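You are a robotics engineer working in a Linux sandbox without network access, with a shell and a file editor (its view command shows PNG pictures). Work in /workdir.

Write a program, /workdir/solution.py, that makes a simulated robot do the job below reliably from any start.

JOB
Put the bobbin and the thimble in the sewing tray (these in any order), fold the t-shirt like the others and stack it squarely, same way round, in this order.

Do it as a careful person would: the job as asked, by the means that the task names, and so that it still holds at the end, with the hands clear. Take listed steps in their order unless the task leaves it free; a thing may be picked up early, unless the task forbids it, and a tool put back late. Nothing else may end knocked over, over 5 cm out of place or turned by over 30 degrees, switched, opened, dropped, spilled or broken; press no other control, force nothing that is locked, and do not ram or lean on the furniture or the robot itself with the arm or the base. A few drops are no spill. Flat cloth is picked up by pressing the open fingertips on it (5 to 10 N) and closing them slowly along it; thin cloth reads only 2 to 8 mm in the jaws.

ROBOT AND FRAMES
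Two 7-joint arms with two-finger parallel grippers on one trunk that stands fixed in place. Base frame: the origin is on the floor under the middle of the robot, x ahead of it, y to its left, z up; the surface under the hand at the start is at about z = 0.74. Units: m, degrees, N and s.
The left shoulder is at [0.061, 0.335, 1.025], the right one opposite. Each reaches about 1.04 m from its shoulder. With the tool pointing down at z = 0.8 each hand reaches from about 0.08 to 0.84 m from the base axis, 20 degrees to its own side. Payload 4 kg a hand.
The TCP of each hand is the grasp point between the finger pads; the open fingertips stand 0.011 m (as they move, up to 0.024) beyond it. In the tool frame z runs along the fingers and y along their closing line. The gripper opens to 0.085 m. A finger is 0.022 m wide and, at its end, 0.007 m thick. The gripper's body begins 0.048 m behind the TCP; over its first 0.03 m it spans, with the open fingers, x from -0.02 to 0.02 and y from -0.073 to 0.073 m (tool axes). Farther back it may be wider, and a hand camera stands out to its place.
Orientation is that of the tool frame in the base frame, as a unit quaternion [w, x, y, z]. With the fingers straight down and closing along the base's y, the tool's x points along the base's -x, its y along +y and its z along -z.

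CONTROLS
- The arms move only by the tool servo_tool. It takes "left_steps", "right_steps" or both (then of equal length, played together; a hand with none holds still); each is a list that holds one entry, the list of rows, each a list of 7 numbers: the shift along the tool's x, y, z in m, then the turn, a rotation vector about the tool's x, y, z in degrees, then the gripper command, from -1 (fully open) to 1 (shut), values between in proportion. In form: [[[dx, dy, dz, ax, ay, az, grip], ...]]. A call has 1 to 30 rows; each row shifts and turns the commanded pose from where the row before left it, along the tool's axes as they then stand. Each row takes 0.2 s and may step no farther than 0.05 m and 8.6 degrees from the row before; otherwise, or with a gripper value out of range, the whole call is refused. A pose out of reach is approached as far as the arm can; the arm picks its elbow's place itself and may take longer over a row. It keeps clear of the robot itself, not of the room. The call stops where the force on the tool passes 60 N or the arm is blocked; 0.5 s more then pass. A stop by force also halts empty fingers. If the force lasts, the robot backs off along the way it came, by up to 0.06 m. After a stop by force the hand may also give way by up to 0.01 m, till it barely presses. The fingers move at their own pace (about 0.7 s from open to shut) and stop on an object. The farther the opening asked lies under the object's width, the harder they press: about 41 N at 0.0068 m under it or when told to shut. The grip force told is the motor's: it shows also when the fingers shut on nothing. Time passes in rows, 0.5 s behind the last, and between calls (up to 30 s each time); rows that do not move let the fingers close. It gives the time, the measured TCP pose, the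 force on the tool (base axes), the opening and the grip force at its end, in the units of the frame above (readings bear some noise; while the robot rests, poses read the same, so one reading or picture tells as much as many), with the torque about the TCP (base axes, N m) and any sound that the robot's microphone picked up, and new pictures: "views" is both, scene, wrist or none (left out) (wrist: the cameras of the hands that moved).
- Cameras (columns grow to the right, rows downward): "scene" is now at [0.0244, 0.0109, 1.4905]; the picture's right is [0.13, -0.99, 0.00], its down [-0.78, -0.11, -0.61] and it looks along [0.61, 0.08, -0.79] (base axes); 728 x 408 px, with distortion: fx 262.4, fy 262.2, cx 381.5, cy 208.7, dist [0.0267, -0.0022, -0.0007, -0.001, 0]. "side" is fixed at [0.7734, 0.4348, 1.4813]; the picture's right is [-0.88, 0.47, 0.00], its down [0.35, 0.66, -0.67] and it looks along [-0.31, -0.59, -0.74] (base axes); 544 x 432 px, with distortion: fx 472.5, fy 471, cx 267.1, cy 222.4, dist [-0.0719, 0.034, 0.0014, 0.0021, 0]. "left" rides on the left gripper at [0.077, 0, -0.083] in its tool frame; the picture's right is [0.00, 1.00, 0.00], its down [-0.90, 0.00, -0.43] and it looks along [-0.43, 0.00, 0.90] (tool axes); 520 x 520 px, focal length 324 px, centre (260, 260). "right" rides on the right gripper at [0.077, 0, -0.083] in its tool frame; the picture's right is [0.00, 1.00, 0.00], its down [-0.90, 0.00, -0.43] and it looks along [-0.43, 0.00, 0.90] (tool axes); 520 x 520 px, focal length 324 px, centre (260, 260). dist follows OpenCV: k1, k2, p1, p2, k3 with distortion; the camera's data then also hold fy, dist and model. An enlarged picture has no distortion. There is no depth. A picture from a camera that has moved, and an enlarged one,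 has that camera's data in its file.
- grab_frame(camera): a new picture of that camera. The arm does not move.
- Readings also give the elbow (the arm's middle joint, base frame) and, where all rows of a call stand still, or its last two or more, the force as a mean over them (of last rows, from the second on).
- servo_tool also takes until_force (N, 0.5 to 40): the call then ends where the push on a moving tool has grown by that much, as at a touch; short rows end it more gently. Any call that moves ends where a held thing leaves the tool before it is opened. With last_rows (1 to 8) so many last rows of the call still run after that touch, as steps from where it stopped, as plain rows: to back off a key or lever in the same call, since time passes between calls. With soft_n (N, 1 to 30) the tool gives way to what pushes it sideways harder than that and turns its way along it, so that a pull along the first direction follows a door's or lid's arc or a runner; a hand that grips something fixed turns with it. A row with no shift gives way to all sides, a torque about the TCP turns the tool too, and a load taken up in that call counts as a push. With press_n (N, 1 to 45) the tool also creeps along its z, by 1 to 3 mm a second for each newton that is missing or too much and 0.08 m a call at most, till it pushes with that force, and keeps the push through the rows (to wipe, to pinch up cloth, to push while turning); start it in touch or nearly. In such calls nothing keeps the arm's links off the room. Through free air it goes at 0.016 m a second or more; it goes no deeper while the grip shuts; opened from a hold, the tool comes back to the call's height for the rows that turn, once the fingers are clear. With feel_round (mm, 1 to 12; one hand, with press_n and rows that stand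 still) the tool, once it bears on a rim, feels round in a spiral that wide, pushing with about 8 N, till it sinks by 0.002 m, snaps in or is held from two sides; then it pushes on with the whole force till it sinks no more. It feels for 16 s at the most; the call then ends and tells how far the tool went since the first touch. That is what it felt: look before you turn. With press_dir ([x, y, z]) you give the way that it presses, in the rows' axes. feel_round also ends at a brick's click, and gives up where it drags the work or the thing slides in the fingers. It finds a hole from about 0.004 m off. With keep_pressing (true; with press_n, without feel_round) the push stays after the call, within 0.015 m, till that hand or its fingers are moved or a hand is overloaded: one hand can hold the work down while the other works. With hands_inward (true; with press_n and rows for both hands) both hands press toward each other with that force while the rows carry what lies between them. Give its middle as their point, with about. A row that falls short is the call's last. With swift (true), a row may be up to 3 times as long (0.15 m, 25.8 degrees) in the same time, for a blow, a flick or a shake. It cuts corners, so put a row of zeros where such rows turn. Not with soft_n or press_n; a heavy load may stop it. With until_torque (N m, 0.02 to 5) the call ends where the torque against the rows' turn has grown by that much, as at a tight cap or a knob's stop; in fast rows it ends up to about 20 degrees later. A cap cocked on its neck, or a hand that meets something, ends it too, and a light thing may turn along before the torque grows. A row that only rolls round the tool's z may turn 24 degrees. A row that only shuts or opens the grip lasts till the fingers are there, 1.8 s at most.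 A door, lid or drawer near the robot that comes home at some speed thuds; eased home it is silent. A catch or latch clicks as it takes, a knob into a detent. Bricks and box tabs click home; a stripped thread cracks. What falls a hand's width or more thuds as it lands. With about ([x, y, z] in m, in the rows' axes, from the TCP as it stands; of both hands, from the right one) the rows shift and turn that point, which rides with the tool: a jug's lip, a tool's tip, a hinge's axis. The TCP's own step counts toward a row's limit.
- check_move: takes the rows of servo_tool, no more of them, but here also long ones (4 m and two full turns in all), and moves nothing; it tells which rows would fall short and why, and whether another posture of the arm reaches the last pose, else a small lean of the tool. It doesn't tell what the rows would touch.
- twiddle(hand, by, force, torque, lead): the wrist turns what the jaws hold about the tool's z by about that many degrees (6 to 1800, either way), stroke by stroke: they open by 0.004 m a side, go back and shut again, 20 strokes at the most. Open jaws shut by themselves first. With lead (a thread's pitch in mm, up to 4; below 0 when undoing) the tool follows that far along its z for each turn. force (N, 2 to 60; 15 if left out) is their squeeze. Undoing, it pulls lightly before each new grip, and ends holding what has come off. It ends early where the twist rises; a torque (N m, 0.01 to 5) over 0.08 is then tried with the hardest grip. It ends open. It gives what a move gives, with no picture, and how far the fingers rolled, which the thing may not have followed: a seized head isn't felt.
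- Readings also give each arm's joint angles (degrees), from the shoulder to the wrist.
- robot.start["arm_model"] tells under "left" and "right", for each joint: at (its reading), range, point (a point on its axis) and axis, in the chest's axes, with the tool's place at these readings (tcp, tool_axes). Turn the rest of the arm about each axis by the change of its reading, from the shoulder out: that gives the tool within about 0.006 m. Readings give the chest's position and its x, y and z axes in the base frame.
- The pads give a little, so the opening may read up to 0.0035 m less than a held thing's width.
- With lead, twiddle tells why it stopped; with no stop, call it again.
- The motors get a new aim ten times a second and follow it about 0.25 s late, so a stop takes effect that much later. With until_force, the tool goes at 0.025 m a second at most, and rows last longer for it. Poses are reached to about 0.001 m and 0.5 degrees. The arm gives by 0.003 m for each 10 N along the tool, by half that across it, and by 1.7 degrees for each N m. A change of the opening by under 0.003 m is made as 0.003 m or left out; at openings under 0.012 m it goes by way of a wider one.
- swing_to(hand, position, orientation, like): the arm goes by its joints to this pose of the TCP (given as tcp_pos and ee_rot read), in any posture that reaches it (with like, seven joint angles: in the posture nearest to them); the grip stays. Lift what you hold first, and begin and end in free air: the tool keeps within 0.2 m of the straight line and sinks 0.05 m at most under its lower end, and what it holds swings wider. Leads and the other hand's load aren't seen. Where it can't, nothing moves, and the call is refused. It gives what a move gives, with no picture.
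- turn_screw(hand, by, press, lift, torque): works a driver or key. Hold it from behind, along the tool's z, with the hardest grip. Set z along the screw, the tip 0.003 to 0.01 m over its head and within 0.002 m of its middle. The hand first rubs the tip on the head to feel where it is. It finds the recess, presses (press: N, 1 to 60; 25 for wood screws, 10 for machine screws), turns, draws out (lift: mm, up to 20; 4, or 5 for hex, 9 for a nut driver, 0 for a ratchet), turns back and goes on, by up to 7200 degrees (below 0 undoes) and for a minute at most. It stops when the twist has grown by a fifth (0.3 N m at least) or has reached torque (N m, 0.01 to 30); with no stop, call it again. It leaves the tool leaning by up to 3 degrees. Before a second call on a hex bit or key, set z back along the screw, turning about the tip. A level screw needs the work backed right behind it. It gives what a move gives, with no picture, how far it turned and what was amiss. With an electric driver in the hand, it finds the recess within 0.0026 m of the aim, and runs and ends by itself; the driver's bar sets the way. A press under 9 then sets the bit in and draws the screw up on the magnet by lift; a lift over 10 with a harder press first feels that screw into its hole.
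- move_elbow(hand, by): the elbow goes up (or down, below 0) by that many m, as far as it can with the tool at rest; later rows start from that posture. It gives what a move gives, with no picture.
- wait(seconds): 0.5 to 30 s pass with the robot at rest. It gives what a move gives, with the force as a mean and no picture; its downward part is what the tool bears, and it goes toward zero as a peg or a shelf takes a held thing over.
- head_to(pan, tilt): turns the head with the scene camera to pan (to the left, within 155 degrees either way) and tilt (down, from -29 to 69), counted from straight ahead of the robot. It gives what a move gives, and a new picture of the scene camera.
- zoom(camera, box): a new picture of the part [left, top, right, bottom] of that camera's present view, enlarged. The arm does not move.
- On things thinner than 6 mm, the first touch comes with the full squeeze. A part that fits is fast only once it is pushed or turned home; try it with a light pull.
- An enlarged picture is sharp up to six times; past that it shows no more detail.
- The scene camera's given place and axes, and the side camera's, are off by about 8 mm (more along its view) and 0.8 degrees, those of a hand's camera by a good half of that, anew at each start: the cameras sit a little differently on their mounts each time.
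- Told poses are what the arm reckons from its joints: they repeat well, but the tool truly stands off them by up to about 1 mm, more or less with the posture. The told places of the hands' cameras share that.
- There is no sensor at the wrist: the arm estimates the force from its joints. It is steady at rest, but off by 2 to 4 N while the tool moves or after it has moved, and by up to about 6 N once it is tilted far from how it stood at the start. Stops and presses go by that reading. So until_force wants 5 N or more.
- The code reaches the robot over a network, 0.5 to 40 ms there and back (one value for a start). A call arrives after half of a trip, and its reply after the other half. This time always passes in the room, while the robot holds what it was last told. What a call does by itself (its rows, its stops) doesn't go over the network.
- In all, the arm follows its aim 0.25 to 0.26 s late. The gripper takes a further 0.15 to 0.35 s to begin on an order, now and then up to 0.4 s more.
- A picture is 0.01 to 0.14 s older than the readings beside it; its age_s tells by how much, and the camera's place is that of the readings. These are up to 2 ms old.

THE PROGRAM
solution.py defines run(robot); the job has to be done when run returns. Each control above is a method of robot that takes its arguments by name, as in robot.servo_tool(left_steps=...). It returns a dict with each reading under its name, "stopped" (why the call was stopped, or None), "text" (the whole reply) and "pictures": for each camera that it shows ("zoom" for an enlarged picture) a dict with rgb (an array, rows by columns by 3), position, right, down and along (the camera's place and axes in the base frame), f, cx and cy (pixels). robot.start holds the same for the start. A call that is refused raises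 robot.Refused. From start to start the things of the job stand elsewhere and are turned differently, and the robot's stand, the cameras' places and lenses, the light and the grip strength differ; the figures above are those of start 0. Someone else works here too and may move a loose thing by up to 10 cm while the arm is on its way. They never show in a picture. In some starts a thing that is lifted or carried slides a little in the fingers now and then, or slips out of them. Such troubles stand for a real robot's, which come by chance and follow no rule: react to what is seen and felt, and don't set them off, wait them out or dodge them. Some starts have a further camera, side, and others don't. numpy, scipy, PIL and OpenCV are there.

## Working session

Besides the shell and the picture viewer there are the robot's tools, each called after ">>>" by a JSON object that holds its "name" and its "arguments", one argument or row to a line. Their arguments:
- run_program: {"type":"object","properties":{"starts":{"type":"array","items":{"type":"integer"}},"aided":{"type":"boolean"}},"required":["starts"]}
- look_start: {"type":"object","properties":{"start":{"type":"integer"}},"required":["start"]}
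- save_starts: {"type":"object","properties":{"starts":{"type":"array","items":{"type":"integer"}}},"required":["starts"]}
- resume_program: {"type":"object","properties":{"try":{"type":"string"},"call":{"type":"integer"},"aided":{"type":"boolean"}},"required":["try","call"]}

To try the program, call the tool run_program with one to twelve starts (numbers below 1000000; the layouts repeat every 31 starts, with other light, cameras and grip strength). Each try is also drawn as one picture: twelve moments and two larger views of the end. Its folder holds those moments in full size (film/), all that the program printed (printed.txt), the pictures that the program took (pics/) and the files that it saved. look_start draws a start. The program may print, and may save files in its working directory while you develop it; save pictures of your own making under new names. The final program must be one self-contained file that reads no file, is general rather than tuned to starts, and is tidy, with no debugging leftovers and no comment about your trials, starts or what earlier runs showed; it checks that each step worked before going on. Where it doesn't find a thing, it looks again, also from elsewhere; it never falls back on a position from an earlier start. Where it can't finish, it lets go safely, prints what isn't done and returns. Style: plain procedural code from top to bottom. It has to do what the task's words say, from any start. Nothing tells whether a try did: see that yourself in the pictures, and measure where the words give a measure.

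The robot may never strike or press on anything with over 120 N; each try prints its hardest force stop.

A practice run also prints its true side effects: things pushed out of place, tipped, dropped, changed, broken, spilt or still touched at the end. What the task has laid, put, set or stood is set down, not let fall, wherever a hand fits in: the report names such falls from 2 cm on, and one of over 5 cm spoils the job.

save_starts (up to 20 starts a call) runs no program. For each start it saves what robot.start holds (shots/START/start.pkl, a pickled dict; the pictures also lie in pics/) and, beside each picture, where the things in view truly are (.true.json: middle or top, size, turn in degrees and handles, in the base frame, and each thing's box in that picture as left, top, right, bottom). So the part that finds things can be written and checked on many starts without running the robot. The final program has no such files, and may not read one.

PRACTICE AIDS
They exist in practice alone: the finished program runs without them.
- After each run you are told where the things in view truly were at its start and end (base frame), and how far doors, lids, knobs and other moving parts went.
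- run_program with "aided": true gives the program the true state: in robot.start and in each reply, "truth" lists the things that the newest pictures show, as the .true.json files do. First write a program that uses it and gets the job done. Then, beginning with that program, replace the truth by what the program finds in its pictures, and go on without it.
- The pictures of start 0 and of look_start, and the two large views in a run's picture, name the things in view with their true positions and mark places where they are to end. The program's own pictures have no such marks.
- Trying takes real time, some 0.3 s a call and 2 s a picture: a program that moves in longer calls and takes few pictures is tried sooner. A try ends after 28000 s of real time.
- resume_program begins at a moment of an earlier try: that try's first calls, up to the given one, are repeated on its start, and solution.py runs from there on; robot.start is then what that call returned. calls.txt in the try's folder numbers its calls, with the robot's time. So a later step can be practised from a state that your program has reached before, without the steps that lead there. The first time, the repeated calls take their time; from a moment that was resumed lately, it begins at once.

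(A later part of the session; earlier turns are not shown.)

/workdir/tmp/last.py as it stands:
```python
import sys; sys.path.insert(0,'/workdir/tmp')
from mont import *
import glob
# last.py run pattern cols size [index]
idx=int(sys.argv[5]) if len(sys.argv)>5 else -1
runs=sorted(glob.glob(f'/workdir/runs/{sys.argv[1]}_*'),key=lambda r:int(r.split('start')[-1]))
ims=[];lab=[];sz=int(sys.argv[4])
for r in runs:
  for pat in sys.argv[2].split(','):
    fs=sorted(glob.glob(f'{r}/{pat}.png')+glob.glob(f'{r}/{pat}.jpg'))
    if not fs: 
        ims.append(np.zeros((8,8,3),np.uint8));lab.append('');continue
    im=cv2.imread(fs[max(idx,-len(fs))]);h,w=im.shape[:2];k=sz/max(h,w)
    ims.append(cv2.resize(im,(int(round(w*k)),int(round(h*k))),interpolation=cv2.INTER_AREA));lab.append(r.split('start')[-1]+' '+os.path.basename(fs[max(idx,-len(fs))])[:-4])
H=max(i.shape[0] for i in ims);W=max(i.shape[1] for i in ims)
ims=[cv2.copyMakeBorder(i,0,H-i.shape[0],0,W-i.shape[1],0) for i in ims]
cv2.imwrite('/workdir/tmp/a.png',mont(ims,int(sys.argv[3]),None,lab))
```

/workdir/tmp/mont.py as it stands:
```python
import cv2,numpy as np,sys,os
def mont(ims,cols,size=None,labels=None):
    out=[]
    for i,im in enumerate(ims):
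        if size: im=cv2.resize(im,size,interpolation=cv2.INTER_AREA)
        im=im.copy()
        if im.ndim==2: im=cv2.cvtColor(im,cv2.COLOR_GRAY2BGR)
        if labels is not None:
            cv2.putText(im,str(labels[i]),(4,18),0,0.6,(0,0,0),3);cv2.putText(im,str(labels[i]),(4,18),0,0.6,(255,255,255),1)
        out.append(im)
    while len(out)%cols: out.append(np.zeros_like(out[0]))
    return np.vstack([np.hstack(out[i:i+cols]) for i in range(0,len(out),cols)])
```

>>> {"name": "run_program", "arguments": {
  "starts": [24,55,86,117,148,179,210,241,272,303,334,365],
  "aided": true
}}

```text
start 24: the program ran to its end; ended at 224 s after 91 calls; force stops 0; side effects: none; picture: runs/020_start24/film.png
truly, at the start (base frame, m): bobbin middle [0.526, -0.02, 0.759], turned 74.0 degrees; tee tray top [0.482, 0.09, 0.744], turned 0.0 degrees; thimble middle [0.277, -0.133, 0.751], turned -174.0 degrees; baby t-shirt middle [0.555, -0.17, 0.763], its own corners (two of the hem, then the upper outer ends) [[0.618, -0.208, 0.775], [0.469, -0.236, 0.742], [0.524, -0.078, 0.741], [0.634, -0.188, 0.767]], the middle of its top edge [0.628, -0.203, 0.742], 25% lying open; sewing tray middle [0.482, 0.09, 0.754], turned 0.0 degrees; reel divider middle [0.443, 0.24, 0.771], turned 0.0 degrees; end cheek middle [0.405, 0.225, 0.771], turned 0.0 degrees; reel divider middle [0.481, 0.24, 0.771], turned 0.0 degrees; end cheek middle [0.519, 0.225, 0.771], turned 0.0 degrees; reel divider middle [0.367, 0.24, 0.771], turned 0.0 degrees; reel divider middle [0.557, 0.24, 0.771], turned 0.0 degrees; upright holder middle [0.462, 0.24, 0.747], turned 0.0 degrees; folded baby t-shirt middle [0.621, -0.421, 0.77], turned -85.0 degrees; folded baby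 t-shirt middle [0.631, -0.414, 0.75], turned -88.0 degrees
truly, at the end (base frame, m): bobbin middle [0.511, 0.09, 0.763], turned 102.0 degrees; tee tray top [0.482, 0.09, 0.744], turned 0.0 degrees; thimble middle [0.456, 0.091, 0.755], turned -81.0 degrees; baby t-shirt middle [0.428, -0.152, 0.75], its own corners (two of the hem, then the upper outer ends) [[0.436, -0.151, 0.757], [0.399, -0.324, 0.747], [0.534, -0.188, 0.741], [0.383, -0.01, 0.741]], the middle of its top edge [0.464, -0.033, 0.742], 54% lying open; reel rod middle [0.4, 0.428, 0.764], turned -180.0 degrees; guide bar middle [0.336, 0.425, 0.764], turned -180.0 degrees; rod knob middle [0.367, 0.425, 0.759], turned -180.0 degrees; rod holder middle [0.367, 0.425, 0.752], turned -90.0 degrees; dispenser board middle [0.531, 0.425, 0.75], turned -90.0 degrees; reel divider middle [0.367, 0.24, 0.771], turned 0.0 degrees; reel divider middle [0.443, 0.24, 0.771], turned 0.0 degrees; end cheek middle [0.405, 0.225, 0.771], turned 0.0 degrees; reel divider middle [0.481, 0.24, 0.771], turned 0.0 degrees; upright holder middle [0.462, 0.24, 0.747], turned 0.0 degrees; end cheek middle [0.519, 0.225, 0.771], turned 0.0 degrees; sewing tray middle [0.482, 0.09, 0.754], turned 0.0 degrees
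Not done: not flat

start 55: the program ran to its end; ended at 367 s after 141 calls; force stops 0; side effects: none; picture: runs/020_start55/film.png
truly, at the start (base frame, m): bobbin middle [0.526, -0.02, 0.759], turned 74.0 degrees; tee tray top [0.482, 0.09, 0.744], turned 0.0 degrees; thimble middle [0.277, -0.133, 0.751], turned -174.0 degrees; baby t-shirt middle [0.555, -0.17, 0.763], its own corners (two of the hem, then the upper outer ends) [[0.618, -0.208, 0.775], [0.469, -0.237, 0.742], [0.524, -0.078, 0.741], [0.634, -0.188, 0.767]], the middle of its top edge [0.628, -0.203, 0.742], 25% lying open; sewing tray middle [0.482, 0.09, 0.754], turned 0.0 degrees; folded baby t-shirt middle [0.621, -0.421, 0.77], turned -85.0 degrees; reel divider middle [0.443, 0.24, 0.771], turned 0.0 degrees; end cheek middle [0.405, 0.225, 0.771], turned 0.0 degrees; reel divider middle [0.481, 0.24, 0.771], turned 0.0 degrees; end cheek middle [0.519, 0.225, 0.771], turned 0.0 degrees; folded baby t-shirt middle [0.631, -0.414, 0.75], turned -88.0 degrees; reel divider middle [0.367, 0.24, 0.771], turned 0.0 degrees; reel divider middle [0.557, 0.24, 0.771], turned 0.0 degrees; upright holder middle [0.462, 0.24, 0.747], turned 0.0 degrees
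truly, at the end (base frame, m): bobbin middle [0.51, 0.089, 0.763], turned 119.0 degrees; tee tray top [0.482, 0.09, 0.744], turned 0.0 degrees; thimble middle [0.456, 0.09, 0.755], turned -114.0 degrees; baby t-shirt middle [0.701, -0.458, 0.791], its own corners (two of the hem, then the upper outer ends) [[0.677, -0.402, 0.783], [0.739, -0.469, 0.741], [0.715, -0.378, 0.754], [0.673, -0.402, 0.791]], the middle of its top edge [0.641, -0.421, 0.802], 22% lying open; reel rod middle [0.4, 0.428, 0.764], turned -180.0 degrees; guide bar middle [0.336, 0.425, 0.764], turned -180.0 degrees; rod knob middle [0.368, 0.425, 0.759], turned -180.0 degrees; rod holder middle [0.367, 0.425, 0.752], turned -90.0 degrees; dispenser board middle [0.531, 0.425, 0.75], turned -90.0 degrees; reel divider middle [0.367, 0.24, 0.771], turned 0.0 degrees; reel divider middle [0.443, 0.24, 0.771], turned 0.0 degrees; end cheek middle [0.405, 0.225, 0.771], turned 0.0 degrees; reel divider middle [0.481, 0.24, 0.771], turned 0.0 degrees; folded baby t-shirt middle [0.621, -0.421, 0.77], turned -85.0 degrees; upright holder middle [0.462, 0.24, 0.747], turned 0.0 degrees; end cheek middle [0.519, 0.225, 0.771], turned 0.0 degrees

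start 86: the program ran to its end; ended at 311 s after 119 calls; force stops 0; side effects: none; picture: runs/020_start86/film.png
truly, at the start (base frame, m): bobbin middle [0.526, -0.02, 0.759], turned 74.0 degrees; tee tray top [0.482, 0.09, 0.744], turned 0.0 degrees; thimble middle [0.277, -0.133, 0.751], turned -174.0 degrees; baby t-shirt middle [0.555, -0.17, 0.763], its own corners (two of the hem, then the upper outer ends) [[0.618, -0.208, 0.775], [0.469, -0.237, 0.742], [0.524, -0.078, 0.741], [0.634, -0.188, 0.767]], the middle of its top edge [0.628, -0.203, 0.742], 25% lying open; sewing tray middle [0.482, 0.09, 0.754], turned 0.0 degrees; end cheek middle [0.519, 0.225, 0.771], turned 0.0 degrees; reel divider middle [0.557, 0.24, 0.771], turned 0.0 degrees; reel divider middle [0.481, 0.24, 0.771], turned 0.0 degrees; reel divider middle [0.443, 0.24, 0.771], turned 0.0 degrees; end cheek middle [0.405, 0.225, 0.771], turned 0.0 degrees; upright holder middle [0.462, 0.24, 0.747], turned 0.0 degrees; reel divider middle [0.367, 0.24, 0.771], turned 0.0 degrees; folded baby t-shirt middle [0.621, -0.421, 0.77], turned -85.0 degrees; folded baby t-shirt middle [0.631, -0.414, 0.75], turned -88.0 degrees; dispenser board middle [0.531, 0.425, 0.75], turned -90.0 degrees; dispenser leaflet middle [0.761, 0.425, 0.873], turned -90.0 degrees
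truly, at the end (base frame, m): bobbin middle [0.508, 0.09, 0.763], turned 103.0 degrees; tee tray top [0.482, 0.09, 0.744], turned 0.0 degrees; thimble middle [0.455, 0.09, 0.755], turned -133.0 degrees; baby t-shirt middle [0.493, -0.158, 0.749], its own corners (two of the hem, then the upper outer ends) [[0.571, -0.318, 0.748], [0.463, -0.328, 0.751], [0.54, -0.087, 0.759], [0.452, -0.093, 0.76]], the middle of its top edge [0.481, -0.008, 0.742], 47% lying open; reel rod middle [0.4, 0.428, 0.764], turned -180.0 degrees; guide bar middle [0.336, 0.425, 0.764], turned -180.0 degrees; rod knob middle [0.368, 0.425, 0.759], turned -180.0 degrees; rod holder middle [0.367, 0.425, 0.752], turned -90.0 degrees; dispenser board middle [0.531, 0.425, 0.75], turned -90.0 degrees; reel divider middle [0.367, 0.24, 0.771], turned 0.0 degrees; reel divider middle [0.443, 0.24, 0.771], turned 0.0 degrees; end cheek middle [0.405, 0.225, 0.771], turned 0.0 degrees; reel divider middle [0.481, 0.24, 0.771], turned 0.0 degrees; upright holder middle [0.462, 0.24, 0.747], turned 0.0 degrees; sewing tray middle [0.482, 0.09, 0.754], turned 0.0 degrees; end cheek middle [0.519, 0.225, 0.771], turned 0.0 degrees
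Not done: the work is out of the arms' safe reach

start 117: the program ran to its end; ended at 187 s after 75 calls; force stops 0; side effects: none; picture: runs/020_start117/film.png
truly, at the start (base frame, m): bobbin middle [0.526, -0.02, 0.759], turned 74.0 degrees; tee tray top [0.482, 0.09, 0.744], turned 0.0 degrees; thimble middle [0.277, -0.133, 0.751], turned -174.0 degrees; baby t-shirt middle [0.555, -0.17, 0.763], its own corners (two of the hem, then the upper outer ends) [[0.618, -0.208, 0.775], [0.469, -0.237, 0.742], [0.524, -0.078, 0.741], [0.634, -0.188, 0.767]], the middle of its top edge [0.628, -0.203, 0.742], 25% lying open; folded baby t-shirt middle [0.621, -0.421, 0.77], turned -85.0 degrees; folded baby t-shirt middle [0.631, -0.414, 0.75], turned -88.0 degrees; sewing tray middle [0.482, 0.09, 0.754], turned 0.0 degrees; reel divider middle [0.443, 0.24, 0.771], turned 0.0 degrees; end cheek middle [0.405, 0.225, 0.771], turned 0.0 degrees; reel divider middle [0.481, 0.24, 0.771], turned 0.0 degrees; end cheek middle [0.519, 0.225, 0.771], turned 0.0 degrees; reel divider middle [0.367, 0.24, 0.771], turned 0.0 degrees; reel divider middle [0.557, 0.24, 0.771], turned 0.0 degrees; upright holder middle [0.462, 0.24, 0.747], turned 0.0 degrees
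truly, at the end (base frame, m): bobbin middle [0.51, 0.09, 0.763], turned 119.0 degrees; tee tray top [0.482, 0.09, 0.744], turned 0.0 degrees; thimble middle [0.456, 0.09, 0.755], turned -130.0 degrees; baby t-shirt middle [0.399, -0.142, 0.75], its own corners (two of the hem, then the upper outer ends) [[0.383, -0.182, 0.759], [0.39, -0.322, 0.752], [0.544, -0.181, 0.741], [0.372, -0.019, 0.741]], the middle of its top edge [0.432, -0.025, 0.743], 53% lying open; reel rod middle [0.4, 0.428, 0.764], turned -180.0 degrees; guide bar middle [0.336, 0.425, 0.764], turned -180.0 degrees; rod knob middle [0.368, 0.425, 0.759], turned -180.0 degrees; rod holder middle [0.367, 0.425, 0.752], turned -90.0 degrees; dispenser board middle [0.531, 0.425, 0.75], turned -90.0 degrees; reel divider middle [0.367, 0.24, 0.771], turned 0.0 degrees; reel divider middle [0.443, 0.24, 0.771], turned 0.0 degrees; end cheek middle [0.405, 0.225, 0.771], turned 0.0 degrees; reel divider middle [0.481, 0.24, 0.771], turned 0.0 degrees; upright holder middle [0.462, 0.24, 0.747], turned 0.0 degrees; end cheek middle [0.519, 0.225, 0.771], turned 0.0 degrees; sewing tray middle [0.482, 0.09, 0.754], turned 0.0 degrees
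Not done: not flat

start 148: the program ran to its end; ended at 195 s after 74 calls; force stops 0; side effects: none; picture: runs/020_start148/film.png
truly, at the start (base frame, m): bobbin middle [0.526, -0.02, 0.759], turned 74.0 degrees; tee tray top [0.482, 0.09, 0.744], turned 0.0 degrees; thimble middle [0.277, -0.133, 0.751], turned -174.0 degrees; baby t-shirt middle [0.555, -0.17, 0.763], its own corners (two of the hem, then the upper outer ends) [[0.618, -0.208, 0.775], [0.469, -0.236, 0.742], [0.524, -0.078, 0.741], [0.634, -0.188, 0.767]], the middle of its top edge [0.628, -0.203, 0.742], 25% lying open; folded baby t-shirt middle [0.621, -0.421, 0.77], turned -85.0 degrees; sewing tray middle [0.482, 0.09, 0.754], turned 0.0 degrees; folded baby t-shirt middle [0.631, -0.414, 0.75], turned -88.0 degrees; reel divider middle [0.443, 0.24, 0.771], turned 0.0 degrees; end cheek middle [0.405, 0.225, 0.771], turned 0.0 degrees; reel divider middle [0.481, 0.24, 0.771], turned 0.0 degrees; end cheek middle [0.519, 0.225, 0.771], turned 0.0 degrees; reel divider middle [0.367, 0.24, 0.771], turned 0.0 degrees; reel divider middle [0.557, 0.24, 0.771], turned 0.0 degrees; upright holder middle [0.462, 0.24, 0.747], turned 0.0 degrees
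truly, at the end (base frame, m): bobbin middle [0.508, 0.09, 0.763], turned 119.0 degrees; tee tray top [0.482, 0.09, 0.744], turned 0.0 degrees; thimble middle [0.455, 0.09, 0.755], turned -144.0 degrees; baby t-shirt middle [0.399, -0.13, 0.751], its own corners (two of the hem, then the upper outer ends) [[0.42, -0.106, 0.77], [0.358, -0.302, 0.743], [0.544, -0.208, 0.743], [0.384, -0.025, 0.741]], the middle of its top edge [0.463, -0.039, 0.743], 50% lying open; reel rod middle [0.4, 0.428, 0.764], turned -180.0 degrees; guide bar middle [0.336, 0.425, 0.764], turned -180.0 degrees; rod knob middle [0.367, 0.425, 0.759], turned -180.0 degrees; rod holder middle [0.367, 0.425, 0.752], turned -90.0 degrees; dispenser board middle [0.531, 0.425, 0.75], turned -90.0 degrees; reel divider middle [0.367, 0.24, 0.771], turned 0.0 degrees; reel divider middle [0.443, 0.24, 0.771], turned 0.0 degrees; end cheek middle [0.405, 0.225, 0.771], turned 0.0 degrees; reel divider middle [0.481, 0.24, 0.771], turned 0.0 degrees; upright holder middle [0.462, 0.24, 0.747], turned 0.0 degrees; end cheek middle [0.519, 0.225, 0.771], turned 0.0 degrees; sewing tray middle [0.482, 0.09, 0.754], turned 0.0 degrees
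Not done: not flat

start 179: the program ran to its end; ended at 369 s after 141 calls; force stops 0; side effects: none; picture: runs/020_start179/film.png
truly, at the start (base frame, m): bobbin middle [0.526, -0.02, 0.759], turned 74.0 degrees; tee tray top [0.482, 0.09, 0.744], turned 0.0 degrees; thimble middle [0.277, -0.133, 0.751], turned -174.0 degrees; baby t-shirt middle [0.555, -0.17, 0.763], its own corners (two of the hem, then the upper outer ends) [[0.618, -0.208, 0.775], [0.469, -0.237, 0.742], [0.524, -0.078, 0.741], [0.634, -0.188, 0.767]], the middle of its top edge [0.628, -0.203, 0.742], 25% lying open; sewing tray middle [0.482, 0.09, 0.754], turned 0.0 degrees; reel divider middle [0.443, 0.24, 0.771], turned 0.0 degrees; end cheek middle [0.405, 0.225, 0.771], turned 0.0 degrees; reel divider middle [0.481, 0.24, 0.771], turned 0.0 degrees; end cheek middle [0.519, 0.225, 0.771], turned 0.0 degrees; reel divider middle [0.367, 0.24, 0.771], turned 0.0 degrees; reel divider middle [0.557, 0.24, 0.771], turned 0.0 degrees; upright holder middle [0.462, 0.24, 0.747], turned 0.0 degrees; folded baby t-shirt middle [0.621, -0.421, 0.77], turned -85.0 degrees; folded baby t-shirt middle [0.631, -0.414, 0.75], turned -88.0 degrees
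truly, at the end (base frame, m): bobbin middle [0.51, 0.089, 0.763], turned 102.0 degrees; tee tray top [0.482, 0.09, 0.744], turned 0.0 degrees; thimble middle [0.456, 0.09, 0.755], turned -116.0 degrees; baby t-shirt middle [0.734, -0.426, 0.773], its own corners (two of the hem, then the upper outer ends) [[0.68, -0.329, 0.774], [0.711, -0.512, 0.742], [0.731, -0.435, 0.757], [0.716, -0.36, 0.741]], the middle of its top edge [0.741, -0.373, 0.759], 28% lying open; reel rod middle [0.4, 0.428, 0.764], turned -180.0 degrees; guide bar middle [0.336, 0.425, 0.764], turned -180.0 degrees; rod knob middle [0.368, 0.425, 0.759], turned -180.0 degrees; rod holder middle [0.367, 0.425, 0.752], turned -90.0 degrees; dispenser board middle [0.531, 0.425, 0.75], turned -90.0 degrees; reel divider middle [0.367, 0.24, 0.771], turned 0.0 degrees; reel divider middle [0.443, 0.24, 0.771], turned 0.0 degrees; end cheek middle [0.405, 0.225, 0.771], turned 0.0 degrees; reel divider middle [0.481, 0.24, 0.771], turned 0.0 degrees; folded baby t-shirt middle [0.621, -0.421, 0.77], turned -85.0 degrees; upright holder middle [0.462, 0.24, 0.747], turned 0.0 degrees; end cheek middle [0.519, 0.225, 0.771], turned 0.0 degrees

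start 210: the program ran to its end; ended at 305 s after 112 calls; force stops 0; side effects: none; picture: runs/020_start210/film.png
truly, at the start (base frame, m): bobbin middle [0.526, -0.02, 0.759], turned 74.0 degrees; tee tray top [0.482, 0.09, 0.744], turned 0.0 degrees; thimble middle [0.277, -0.133, 0.751], turned -174.0 degrees; baby t-shirt middle [0.555, -0.17, 0.763], its own corners (two of the hem, then the upper outer ends) [[0.618, -0.208, 0.775], [0.469, -0.236, 0.742], [0.524, -0.078, 0.741], [0.634, -0.188, 0.767]], the middle of its top edge [0.628, -0.203, 0.742], 25% lying open; sewing tray middle [0.482, 0.09, 0.754], turned 0.0 degrees; end cheek middle [0.519, 0.225, 0.771], turned 0.0 degrees; reel divider middle [0.557, 0.24, 0.771], turned 0.0 degrees; reel divider middle [0.481, 0.24, 0.771], turned 0.0 degrees; reel divider middle [0.443, 0.24, 0.771], turned 0.0 degrees; end cheek middle [0.405, 0.225, 0.771], turned 0.0 degrees; upright holder middle [0.462, 0.24, 0.747], turned 0.0 degrees; folded baby t-shirt middle [0.621, -0.421, 0.77], turned -85.0 degrees; folded baby t-shirt middle [0.631, -0.414, 0.75], turned -88.0 degrees; reel divider middle [0.367, 0.24, 0.771], turned 0.0 degrees; dispenser board middle [0.531, 0.425, 0.75], turned -90.0 degrees; dispenser leaflet middle [0.761, 0.425, 0.873], turned -90.0 degrees
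truly, at the end (base frame, m): bobbin middle [0.509, 0.09, 0.763], turned 103.0 degrees; tee tray top [0.482, 0.09, 0.744], turned 0.0 degrees; thimble middle [0.454, 0.09, 0.755], turned 110.0 degrees; baby t-shirt middle [0.487, -0.15, 0.75], its own corners (two of the hem, then the upper outer ends) [[0.504, -0.31, 0.762], [0.472, -0.32, 0.764], [0.513, -0.065, 0.757], [0.435, -0.074, 0.761]], the middle of its top edge [0.471, 0.0, 0.742], 44% lying open; reel rod middle [0.4, 0.428, 0.764], turned -180.0 degrees; guide bar middle [0.336, 0.425, 0.764], turned -180.0 degrees; rod knob middle [0.367, 0.425, 0.759], turned -180.0 degrees; rod holder middle [0.367, 0.425, 0.752], turned -90.0 degrees; dispenser board middle [0.531, 0.425, 0.75], turned -90.0 degrees; reel divider middle [0.367, 0.24, 0.771], turned 0.0 degrees; reel divider middle [0.443, 0.24, 0.771], turned 0.0 degrees; end cheek middle [0.405, 0.225, 0.771], turned 0.0 degrees; reel divider middle [0.481, 0.24, 0.771], turned 0.0 degrees; sewing tray middle [0.482, 0.09, 0.754], turned 0.0 degrees; upright holder middle [0.462, 0.24, 0.747], turned 0.0 degrees; end cheek middle [0.519, 0.225, 0.771], turned 0.0 degrees
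Not done: the work is out of the arms' safe reach

start 241: the program ran to its end; ended at 195 s after 75 calls; force stops 0; side effects: none; picture: runs/020_start241/film.png
truly, at the start (base frame, m): bobbin middle [0.526, -0.02, 0.759], turned 74.0 degrees; tee tray top [0.482, 0.09, 0.744], turned 0.0 degrees; thimble middle [0.277, -0.133, 0.751], turned -174.0 degrees; baby t-shirt middle [0.555, -0.17, 0.763], its own corners (two of the hem, then the upper outer ends) [[0.618, -0.208, 0.775], [0.469, -0.236, 0.742], [0.524, -0.078, 0.741], [0.634, -0.188, 0.767]], the middle of its top edge [0.628, -0.203, 0.742], 25% lying open; folded baby t-shirt middle [0.621, -0.421, 0.77], turned -85.0 degrees; folded baby t-shirt middle [0.631, -0.414, 0.75], turned -88.0 degrees; sewing tray middle [0.482, 0.09, 0.754], turned 0.0 degrees; reel divider middle [0.443, 0.24, 0.771], turned 0.0 degrees; end cheek middle [0.405, 0.225, 0.771], turned 0.0 degrees; reel divider middle [0.481, 0.24, 0.771], turned 0.0 degrees; end cheek middle [0.519, 0.225, 0.771], turned 0.0 degrees; reel divider middle [0.367, 0.24, 0.771], turned 0.0 degrees; reel divider middle [0.557, 0.24, 0.771], turned 0.0 degrees; upright holder middle [0.462, 0.24, 0.747], turned 0.0 degrees
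truly, at the end (base frame, m): bobbin middle [0.51, 0.091, 0.763], turned 103.0 degrees; tee tray top [0.482, 0.09, 0.744], turned 0.0 degrees; thimble middle [0.455, 0.091, 0.755], turned -114.0 degrees; baby t-shirt middle [0.405, -0.141, 0.751], its own corners (two of the hem, then the upper outer ends) [[0.421, -0.119, 0.768], [0.387, -0.313, 0.746], [0.566, -0.2, 0.744], [0.382, -0.042, 0.741]], the middle of its top edge [0.45, -0.071, 0.741], 51% lying open; reel rod middle [0.4, 0.428, 0.764], turned -180.0 degrees; guide bar middle [0.336, 0.425, 0.764], turned -180.0 degrees; rod knob middle [0.367, 0.425, 0.759], turned -180.0 degrees; rod holder middle [0.367, 0.425, 0.752], turned -90.0 degrees; dispenser board middle [0.531, 0.425, 0.75], turned -90.0 degrees; reel divider middle [0.367, 0.24, 0.771], turned 0.0 degrees; reel divider middle [0.443, 0.24, 0.771], turned 0.0 degrees; end cheek middle [0.405, 0.225, 0.771], turned 0.0 degrees; reel divider middle [0.481, 0.24, 0.771], turned 0.0 degrees; upright holder middle [0.462, 0.24, 0.747], turned 0.0 degrees; end cheek middle [0.519, 0.225, 0.771], turned 0.0 degrees; sewing tray middle [0.482, 0.09, 0.754], turned 0.0 degrees
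Not done: not flat

start 272: the program ran to its end; ended at 190 s after 75 calls; force stops 0; side effects: none; picture: runs/020_start272/film.png
truly, at the start (base frame, m): bobbin middle [0.526, -0.02, 0.759], turned 74.0 degrees; tee tray top [0.482, 0.09, 0.744], turned 0.0 degrees; thimble middle [0.277, -0.133, 0.751], turned -174.0 degrees; baby t-shirt middle [0.555, -0.17, 0.763], its own corners (two of the hem, then the upper outer ends) [[0.618, -0.208, 0.775], [0.469, -0.237, 0.742], [0.524, -0.078, 0.741], [0.634, -0.188, 0.767]], the middle of its top edge [0.628, -0.203, 0.742], 25% lying open; end cheek middle [0.519, 0.225, 0.771], turned 0.0 degrees; folded baby t-shirt middle [0.621, -0.421, 0.77], turned -85.0 degrees; reel divider middle [0.557, 0.24, 0.771], turned 0.0 degrees; reel divider middle [0.481, 0.24, 0.771], turned 0.0 degrees; sewing tray middle [0.482, 0.09, 0.754], turned 0.0 degrees; reel divider middle [0.443, 0.24, 0.771], turned 0.0 degrees; folded baby t-shirt middle [0.631, -0.414, 0.75], turned -88.0 degrees; end cheek middle [0.405, 0.225, 0.771], turned 0.0 degrees; upright holder middle [0.462, 0.24, 0.747], turned 0.0 degrees; reel divider middle [0.367, 0.24, 0.771], turned 0.0 degrees; dispenser board middle [0.531, 0.425, 0.75], turned -90.0 degrees; dispenser leaflet middle [0.761, 0.425, 0.873], turned -90.0 degrees
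truly, at the end (base frame, m): bobbin middle [0.51, 0.089, 0.763], turned 119.0 degrees; tee tray top [0.482, 0.09, 0.744], turned 0.0 degrees; thimble middle [0.456, 0.089, 0.755], turned -114.0 degrees; baby t-shirt middle [0.428, -0.155, 0.75], its own corners (two of the hem, then the upper outer ends) [[0.423, -0.182, 0.75], [0.407, -0.33, 0.752], [0.562, -0.169, 0.741], [0.416, -0.033, 0.747]], the middle of its top edge [0.459, -0.029, 0.745], 53% lying open; reel rod middle [0.4, 0.428, 0.764], turned -180.0 degrees; guide bar middle [0.336, 0.425, 0.764], turned -180.0 degrees; rod knob middle [0.368, 0.425, 0.759], turned -180.0 degrees; rod holder middle [0.367, 0.425, 0.752], turned -90.0 degrees; dispenser board middle [0.531, 0.425, 0.75], turned -90.0 degrees; reel divider middle [0.367, 0.24, 0.771], turned 0.0 degrees; reel divider middle [0.443, 0.24, 0.771], turned 0.0 degrees; end cheek middle [0.405, 0.225, 0.771], turned 0.0 degrees; reel divider middle [0.481, 0.24, 0.771], turned 0.0 degrees; upright holder middle [0.462, 0.24, 0.747], turned 0.0 degrees; end cheek middle [0.519, 0.225, 0.771], turned 0.0 degrees; sewing tray middle [0.482, 0.09, 0.754], turned 0.0 degrees
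Not done: not flat

start 303: the program ran to its end; ended at 59 s after 22 calls; force stops 0; side effects: none; picture: runs/020_start303/film.png
truly, at the start (base frame, m): bobbin middle [0.526, -0.02, 0.759], turned 74.0 degrees; tee tray top [0.482, 0.09, 0.744], turned 0.0 degrees; thimble middle [0.277, -0.133, 0.751], turned -174.0 degrees; baby t-shirt middle [0.555, -0.17, 0.763], its own corners (two of the hem, then the upper outer ends) [[0.618, -0.208, 0.775], [0.469, -0.237, 0.742], [0.524, -0.078, 0.741], [0.634, -0.188, 0.767]], the middle of its top edge [0.628, -0.203, 0.742], 25% lying open; sewing tray middle [0.482, 0.09, 0.754], turned 0.0 degrees; folded baby t-shirt middle [0.621, -0.421, 0.77], turned -85.0 degrees; reel divider middle [0.443, 0.24, 0.771], turned 0.0 degrees; end cheek middle [0.405, 0.225, 0.771], turned 0.0 degrees; reel divider middle [0.481, 0.24, 0.771], turned 0.0 degrees; end cheek middle [0.519, 0.225, 0.771], turned 0.0 degrees; folded baby t-shirt middle [0.631, -0.414, 0.75], turned -88.0 degrees; reel divider middle [0.367, 0.24, 0.771], turned 0.0 degrees; reel divider middle [0.557, 0.24, 0.771], turned 0.0 degrees; upright holder middle [0.462, 0.24, 0.747], turned 0.0 degrees
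truly, at the end (base frame, m): bobbin middle [0.526, -0.02, 0.759], turned 74.0 degrees; tee tray top [0.482, 0.09, 0.744], turned 0.0 degrees; thimble middle [0.277, -0.133, 0.751], turned -174.0 degrees; baby t-shirt middle [0.555, -0.17, 0.763], its own corners (two of the hem, then the upper outer ends) [[0.618, -0.208, 0.775], [0.469, -0.237, 0.742], [0.524, -0.078, 0.741], [0.634, -0.188, 0.767]], the middle of its top edge [0.628, -0.203, 0.742], 25% lying open; reel rod middle [0.4, 0.428, 0.764], turned -180.0 degrees; guide bar middle [0.336, 0.425, 0.764], turned -180.0 degrees; rod knob middle [0.368, 0.425, 0.759], turned -180.0 degrees; rod holder middle [0.367, 0.425, 0.752], turned -90.0 degrees; folded baby t-shirt middle [0.621, -0.421, 0.77], turned -85.0 degrees; dispenser board middle [0.531, 0.425, 0.75], turned -90.0 degrees; folded baby t-shirt middle [0.631, -0.414, 0.75], turned -88.0 degrees; reel divider middle [0.367, 0.24, 0.771], turned 0.0 degrees; reel divider middle [0.443, 0.24, 0.771], turned 0.0 degrees; end cheek middle [0.405, 0.225, 0.771], turned 0.0 degrees; reel divider middle [0.481, 0.24, 0.771], turned 0.0 degrees; upright holder middle [0.462, 0.24, 0.747], turned 0.0 degrees
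Not done: the arms found no clear way

start 334: the program ran to its end; ended at 391 s after 142 calls; force stops 0; side effects: none; picture: runs/020_start334/film.png
truly, at the start (base frame, m): bobbin middle [0.526, -0.02, 0.759], turned 74.0 degrees; tee tray top [0.482, 0.09, 0.744], turned 0.0 degrees; thimble middle [0.277, -0.133, 0.751], turned -174.0 degrees; baby t-shirt middle [0.555, -0.17, 0.763], its own corners (two of the hem, then the upper outer ends) [[0.618, -0.208, 0.775], [0.469, -0.237, 0.742], [0.524, -0.078, 0.741], [0.634, -0.188, 0.767]], the middle of its top edge [0.628, -0.203, 0.742], 25% lying open; sewing tray middle [0.482, 0.09, 0.754], turned 0.0 degrees; folded baby t-shirt middle [0.621, -0.421, 0.77], turned -85.0 degrees; reel divider middle [0.443, 0.24, 0.771], turned 0.0 degrees; end cheek middle [0.405, 0.225, 0.771], turned 0.0 degrees; reel divider middle [0.481, 0.24, 0.771], turned 0.0 degrees; end cheek middle [0.519, 0.225, 0.771], turned 0.0 degrees; folded baby t-shirt middle [0.631, -0.414, 0.75], turned -88.0 degrees; reel divider middle [0.367, 0.24, 0.771], turned 0.0 degrees; reel divider middle [0.557, 0.24, 0.771], turned 0.0 degrees; upright holder middle [0.462, 0.24, 0.747], turned 0.0 degrees
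truly, at the end (base frame, m): bobbin middle [0.509, 0.089, 0.763], turned 120.0 degrees; tee tray top [0.482, 0.09, 0.744], turned 0.0 degrees; thimble middle [0.456, 0.09, 0.755], turned -143.0 degrees; baby t-shirt middle [0.644, -0.424, 0.797], its own corners (two of the hem, then the upper outer ends) [[0.721, -0.416, 0.793], [0.712, -0.448, 0.79], [0.611, -0.406, 0.81], [0.68, -0.392, 0.795]], the middle of its top edge [0.709, -0.421, 0.823], 23% lying open; reel rod middle [0.4, 0.428, 0.764], turned -180.0 degrees; guide bar middle [0.336, 0.425, 0.764], turned -180.0 degrees; rod knob middle [0.368, 0.425, 0.759], turned -180.0 degrees; rod holder middle [0.367, 0.425, 0.752], turned -90.0 degrees; dispenser board middle [0.531, 0.425, 0.75], turned -90.0 degrees; reel divider middle [0.367, 0.24, 0.771], turned 0.0 degrees; reel divider middle [0.443, 0.24, 0.771], turned 0.0 degrees; end cheek middle [0.405, 0.225, 0.771], turned 0.0 degrees; reel divider middle [0.481, 0.24, 0.771], turned 0.0 degrees; folded baby t-shirt middle [0.621, -0.421, 0.77], turned -85.0 degrees; upright holder middle [0.462, 0.24, 0.747], turned 0.0 degrees; end cheek middle [0.519, 0.225, 0.771], turned 0.0 degrees

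start 365: the program ran to its end; ended at 190 s after 74 calls; force stops 0; side effects: none; picture: runs/020_start365/film.png
truly, at the start (base frame, m): bobbin middle [0.526, -0.02, 0.759], turned 74.0 degrees; tee tray top [0.482, 0.09, 0.744], turned 0.0 degrees; thimble middle [0.277, -0.133, 0.751], turned -174.0 degrees; baby t-shirt middle [0.555, -0.17, 0.763], its own corners (two of the hem, then the upper outer ends) [[0.618, -0.208, 0.775], [0.469, -0.236, 0.742], [0.524, -0.078, 0.741], [0.634, -0.188, 0.767]], the middle of its top edge [0.628, -0.203, 0.742], 25% lying open; sewing tray middle [0.482, 0.09, 0.754], turned 0.0 degrees; reel divider middle [0.443, 0.24, 0.771], turned 0.0 degrees; end cheek middle [0.405, 0.225, 0.771], turned 0.0 degrees; reel divider middle [0.481, 0.24, 0.771], turned 0.0 degrees; end cheek middle [0.519, 0.225, 0.771], turned 0.0 degrees; reel divider middle [0.367, 0.24, 0.771], turned 0.0 degrees; reel divider middle [0.557, 0.24, 0.771], turned 0.0 degrees; upright holder middle [0.462, 0.24, 0.747], turned 0.0 degrees; folded baby t-shirt middle [0.621, -0.421, 0.77], turned -85.0 degrees; folded baby t-shirt middle [0.631, -0.414, 0.75], turned -88.0 degrees
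truly, at the end (base frame, m): bobbin middle [0.508, 0.089, 0.763], turned 103.0 degrees; tee tray top [0.482, 0.09, 0.744], turned 0.0 degrees; thimble middle [0.458, 0.089, 0.755], turned -114.0 degrees; baby t-shirt middle [0.431, -0.155, 0.752], its own corners (two of the hem, then the upper outer ends) [[0.368, -0.222, 0.75], [0.402, -0.331, 0.746], [0.532, -0.204, 0.741], [0.442, -0.04, 0.757]], the middle of its top edge [0.476, -0.051, 0.742], 56% lying open; reel rod middle [0.4, 0.428, 0.764], turned -180.0 degrees; guide bar middle [0.336, 0.425, 0.764], turned -180.0 degrees; rod knob middle [0.367, 0.425, 0.759], turned -180.0 degrees; rod holder middle [0.367, 0.425, 0.752], turned -90.0 degrees; dispenser board middle [0.531, 0.425, 0.75], turned -90.0 degrees; reel divider middle [0.367, 0.24, 0.771], turned 0.0 degrees; reel divider middle [0.443, 0.24, 0.771], turned 0.0 degrees; end cheek middle [0.405, 0.225, 0.771], turned 0.0 degrees; reel divider middle [0.481, 0.24, 0.771], turned 0.0 degrees; upright holder middle [0.462, 0.24, 0.747], turned 0.0 degrees; end cheek middle [0.519, 0.225, 0.771], turned 0.0 degrees; sewing tray middle [0.482, 0.09, 0.754], turned 0.0 degrees
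Not done: not flat
```

```bash
cd /workdir; for s in 24 55 86 117 148 179 210 241 272 334 365; do echo "== $s $(head -1 runs/020_start$s/log.txt)"; grep -E "pinch|flat" runs/020_start$s/log.txt | head -3 | cut -c1-100; done; tail -8 runs/020_start303/log.txt | cut -c1-400; grep -h -E "refused|stopped|tight" runs/020_*/log.txt | grep -v " set " | cut -c1-300 | head; python3 tmp/last.py 020 'flat_*,side-1_*,side1_*,end' 8 245
```

```text
== 24 0 TUNE {'lean0': 8}
182 pinch left [ 0.526 -0.08   0.746 -0.115  8.26  -0.926] 0 31.9
187 pinch left [ 0.527 -0.083  0.745  0.115  7.796  0.122] 0.0017 40.3
191 pinch right [   0.474   -0.234    0.742 -237.23     0.009    0.256] 0.0017 39.4
== 55 0 TUNE {'slide': 0.014}
154 pinch left [ 0.521 -0.081  0.744 -3.551  0.107 -0.233] 0.0015 25.5
158 pinch right [   0.475   -0.236    0.743 -238.154    0.1     -0.056] 0 21.3
163 pinch right [   0.478   -0.234    0.742 -238.054   -0.056   -0.1  ] 0.0015 25.7
== 86 0 TUNE {'slide': 0.014, 'w0': 0.024, 'deep0': 0.0}
164 pinch left [  0.524  -0.083   0.744 178.969   0.109  -0.574] 0 26.1
170 pinch left [  0.525  -0.088   0.744 179.198  -0.117  -0.343] 0.0015 33.4
174 pinch right [  0.478  -0.236   0.742 -57.898   0.267   0.245] 0.002 32.9
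== 117 0 TUNE {}
150 pinch left [  0.522  -0.082   0.747 175.758  -0.017  -0.458] 0.0024 35.7
154 pinch right [   0.473   -0.235    0.743 -238.31     0.368    0.189] 0.0016 35.9
187 flat (([ 0.296 -0.269] 47.38) 0.03311 0.09306) top 0.785
== 148 0 TUNE {'lean0': 8, 'tilt': 0.0, 'phi': 0, 'drag': 0.085}
158 pinch left [ 0.526 -0.081  0.747 -2.988  8.12  -1.015] 0.0023 32
162 pinch right [   0.476   -0.235    0.744 -236.462    0.271    0.505] 0.0017 31.6
195 flat (([ 0.577 -0.135] -177.6) 0.03512 0.08538) top 0.776
== 179 0 TUNE {'slide': 0.014, 'tilt': 0.0, 'phi': 0, 'drag': 0.085}
158 pinch left [  0.524  -0.08    0.743 178.854   0.915  -0.124] 0.0019 43.7
162 pinch right [   0.477   -0.236    0.743 -237.129   -0.413    1.399] 0 34.4
167 pinch right [   0.478   -0.234    0.743 -237.129   -0.577    1.097] 0.0016 43.9
== 210 0 TUNE {'slide': 0.014, 'w0': 0.024, 'deep0': 0.0, 'tilt': 0.0, 'phi': 0, 'drag': 0.085}
168 pinch left [ 0.524 -0.08   0.742 -3.669  0.226 -0.122] 0 15.4
173 pinch left [ 0.523 -0.086  0.743 -3.784 -0.011 -0.344] 0.002 20.7
176 pinch right [   0.479   -0.234    0.742 -235.693    0.208    0.149] 0.002 20.6
== 241 0 TUNE {'tilt': 0.0, 'phi': 0, 'drag': 0.085}
158 pinch left [ 0.522 -0.08   0.746 -2.864  0.103 -0.461] 0.0019 40.7
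163 pinch right [   0.475   -0.236    0.743 -236.718    0.357   -0.062] 0.0015 40.3
195 flat (([ 0.308 -0.039] -46.81) 0.03442 0.08634) top 0.778
== 272 0 TUNE {'lean0': 8, 'phi': 0, 'tilt': 1.0, 'drag': 0.05}
154 pinch left [ 0.528 -0.081  0.746 -2.758  8.465 -1.007] 0.0014 30.7
158 pinch right [   0.478   -0.237    0.742 -236.819    0.482    0.651] 0.0022 30.5
190 flat (([ 0.516 -0.299] 119.2) 0.03399 0.08456) top 0.783
== 334 0 TUNE {'slide': 0.014, 'w0': 0.024, 'deep0': 0.0, 'phi': 0, 'tilt': 1.0, 'drag': 0.05}
156 pinch left [ 0.524 -0.08   0.743 -1.031  0.458 -0.004] 0.002 41
159 pinch right [   0.478   -0.234    0.742 -237.331    0.375    0.447] 0.0016 40.9
192 flat (([ 0.506 -0.324] 94.42) 0.006629 0.03203) top 0.761
== 365 0 TUNE {'phi': 0, 'tilt': 1.0, 'drag': 0.05}
154 pinch left [ 0.523 -0.083  0.746 -2.406  0.215 -0.692] 0.0016 42.5
158 pinch right [   0.475   -0.237    0.743 -239.49     0.171    0.299] 0.0016 42.2
190 flat (([ 0.552 -0.081] -145.7) 0.03197 0.08399) top 0.785
0 TUNE {'slide': 0.014, 'phi': 0, 'tilt': 1.0, 'drag': 0.05}
59 pile [ 0.617 -0.419] 188 [0.169 0.17  0.169 0.17 ] [2.25 2.   3.75 2.  ] [0.002 0.003]
59 mount ([-0.6  5.2  0.1  0.   0.5  0.3] [-0.1  1.9  6.3 -0.1 -0.2  0.1]) table (-0.2237 0.2526) (0.8966 0.5367 0.2156) tray ([0.483 0.089] 180 [0.128 0.098]) pile ([ 0.617 -0.419] -172 [0.169 0.17 ]) rest ([  0.32    0.111   1.02  139.776   0.      0.   ] [   0.379   -0.447    1.02  -200.224    0.       0.   ])
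59 part bobbin 0.7015 [ 0.527 -0.022]
59 part thimble 0.7397 [ 0.275 -0.132]
59 tight travel -0.2601 ((left [ 40.   5.  -0. 101.   0.  73.   0.]) (right [36. 40.  2. 75.  2. 65. -6.]))
59 GIVEUP the arms found no clear way
0 tight travel -0.0139 ((left [ 43.  11.   1.  93.   8.  69. -46.]) (right [ -5.   5.  -0. 101.   0.  73.   0.]))
0 tight travel -0.009892 ((left [ 42.   9.   0.  95.   8.  69. -45.]) (right [ -5.   5.  -0. 101.   0.  73.   0.]))
260 tight travel -0.03595 ((left [32. 66.  2. 26. -1. 86. 77.]) (right [  1.  45.   1.  65.  -1.  70. 109.]))
262 tight travel -0.03667 ((left [34. 66.  1. 27. -1. 84.  8.]) (right [-2. 38.  1. 80. -0. 63. 90.]))
0 tight travel -0.003859 ((left [ 44.   8.   0.  96.   8.  68. -46.]) (right [ -5.   5.  -0. 101.   0.  73.   0.]))
0 tight travel -0.02143 ((left [ 43.   9.   0.  95.   8.  68. -43.]) (right [ -7.   5.  -0. 101.   0.  73.   0.]))
59 tight travel -0.2601 ((left [ 40.   5.  -0. 101.   0.  73.   0.]) (right [36. 40.  2. 75.  2. 65. -6.]))
244 tight travel -0.01773 ((left [33. 66.  2. 26. -1. 84.  1.]) (right [ -2.  38.   1.  78.   1.  63. -89.]))
357 tight travel -0.02431 ((left [-20.   5.  -0. 101.   0.  73.   0.]) (right [-17.  25.  -2.  82.  -6.  65.   9.]))
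0 tight travel -0.01022 ((left [ 46.  10.   1.  94.   8.  69. -47.]) (right [ -6.   5.  -0. 101.   0.  73.   0.]))
```

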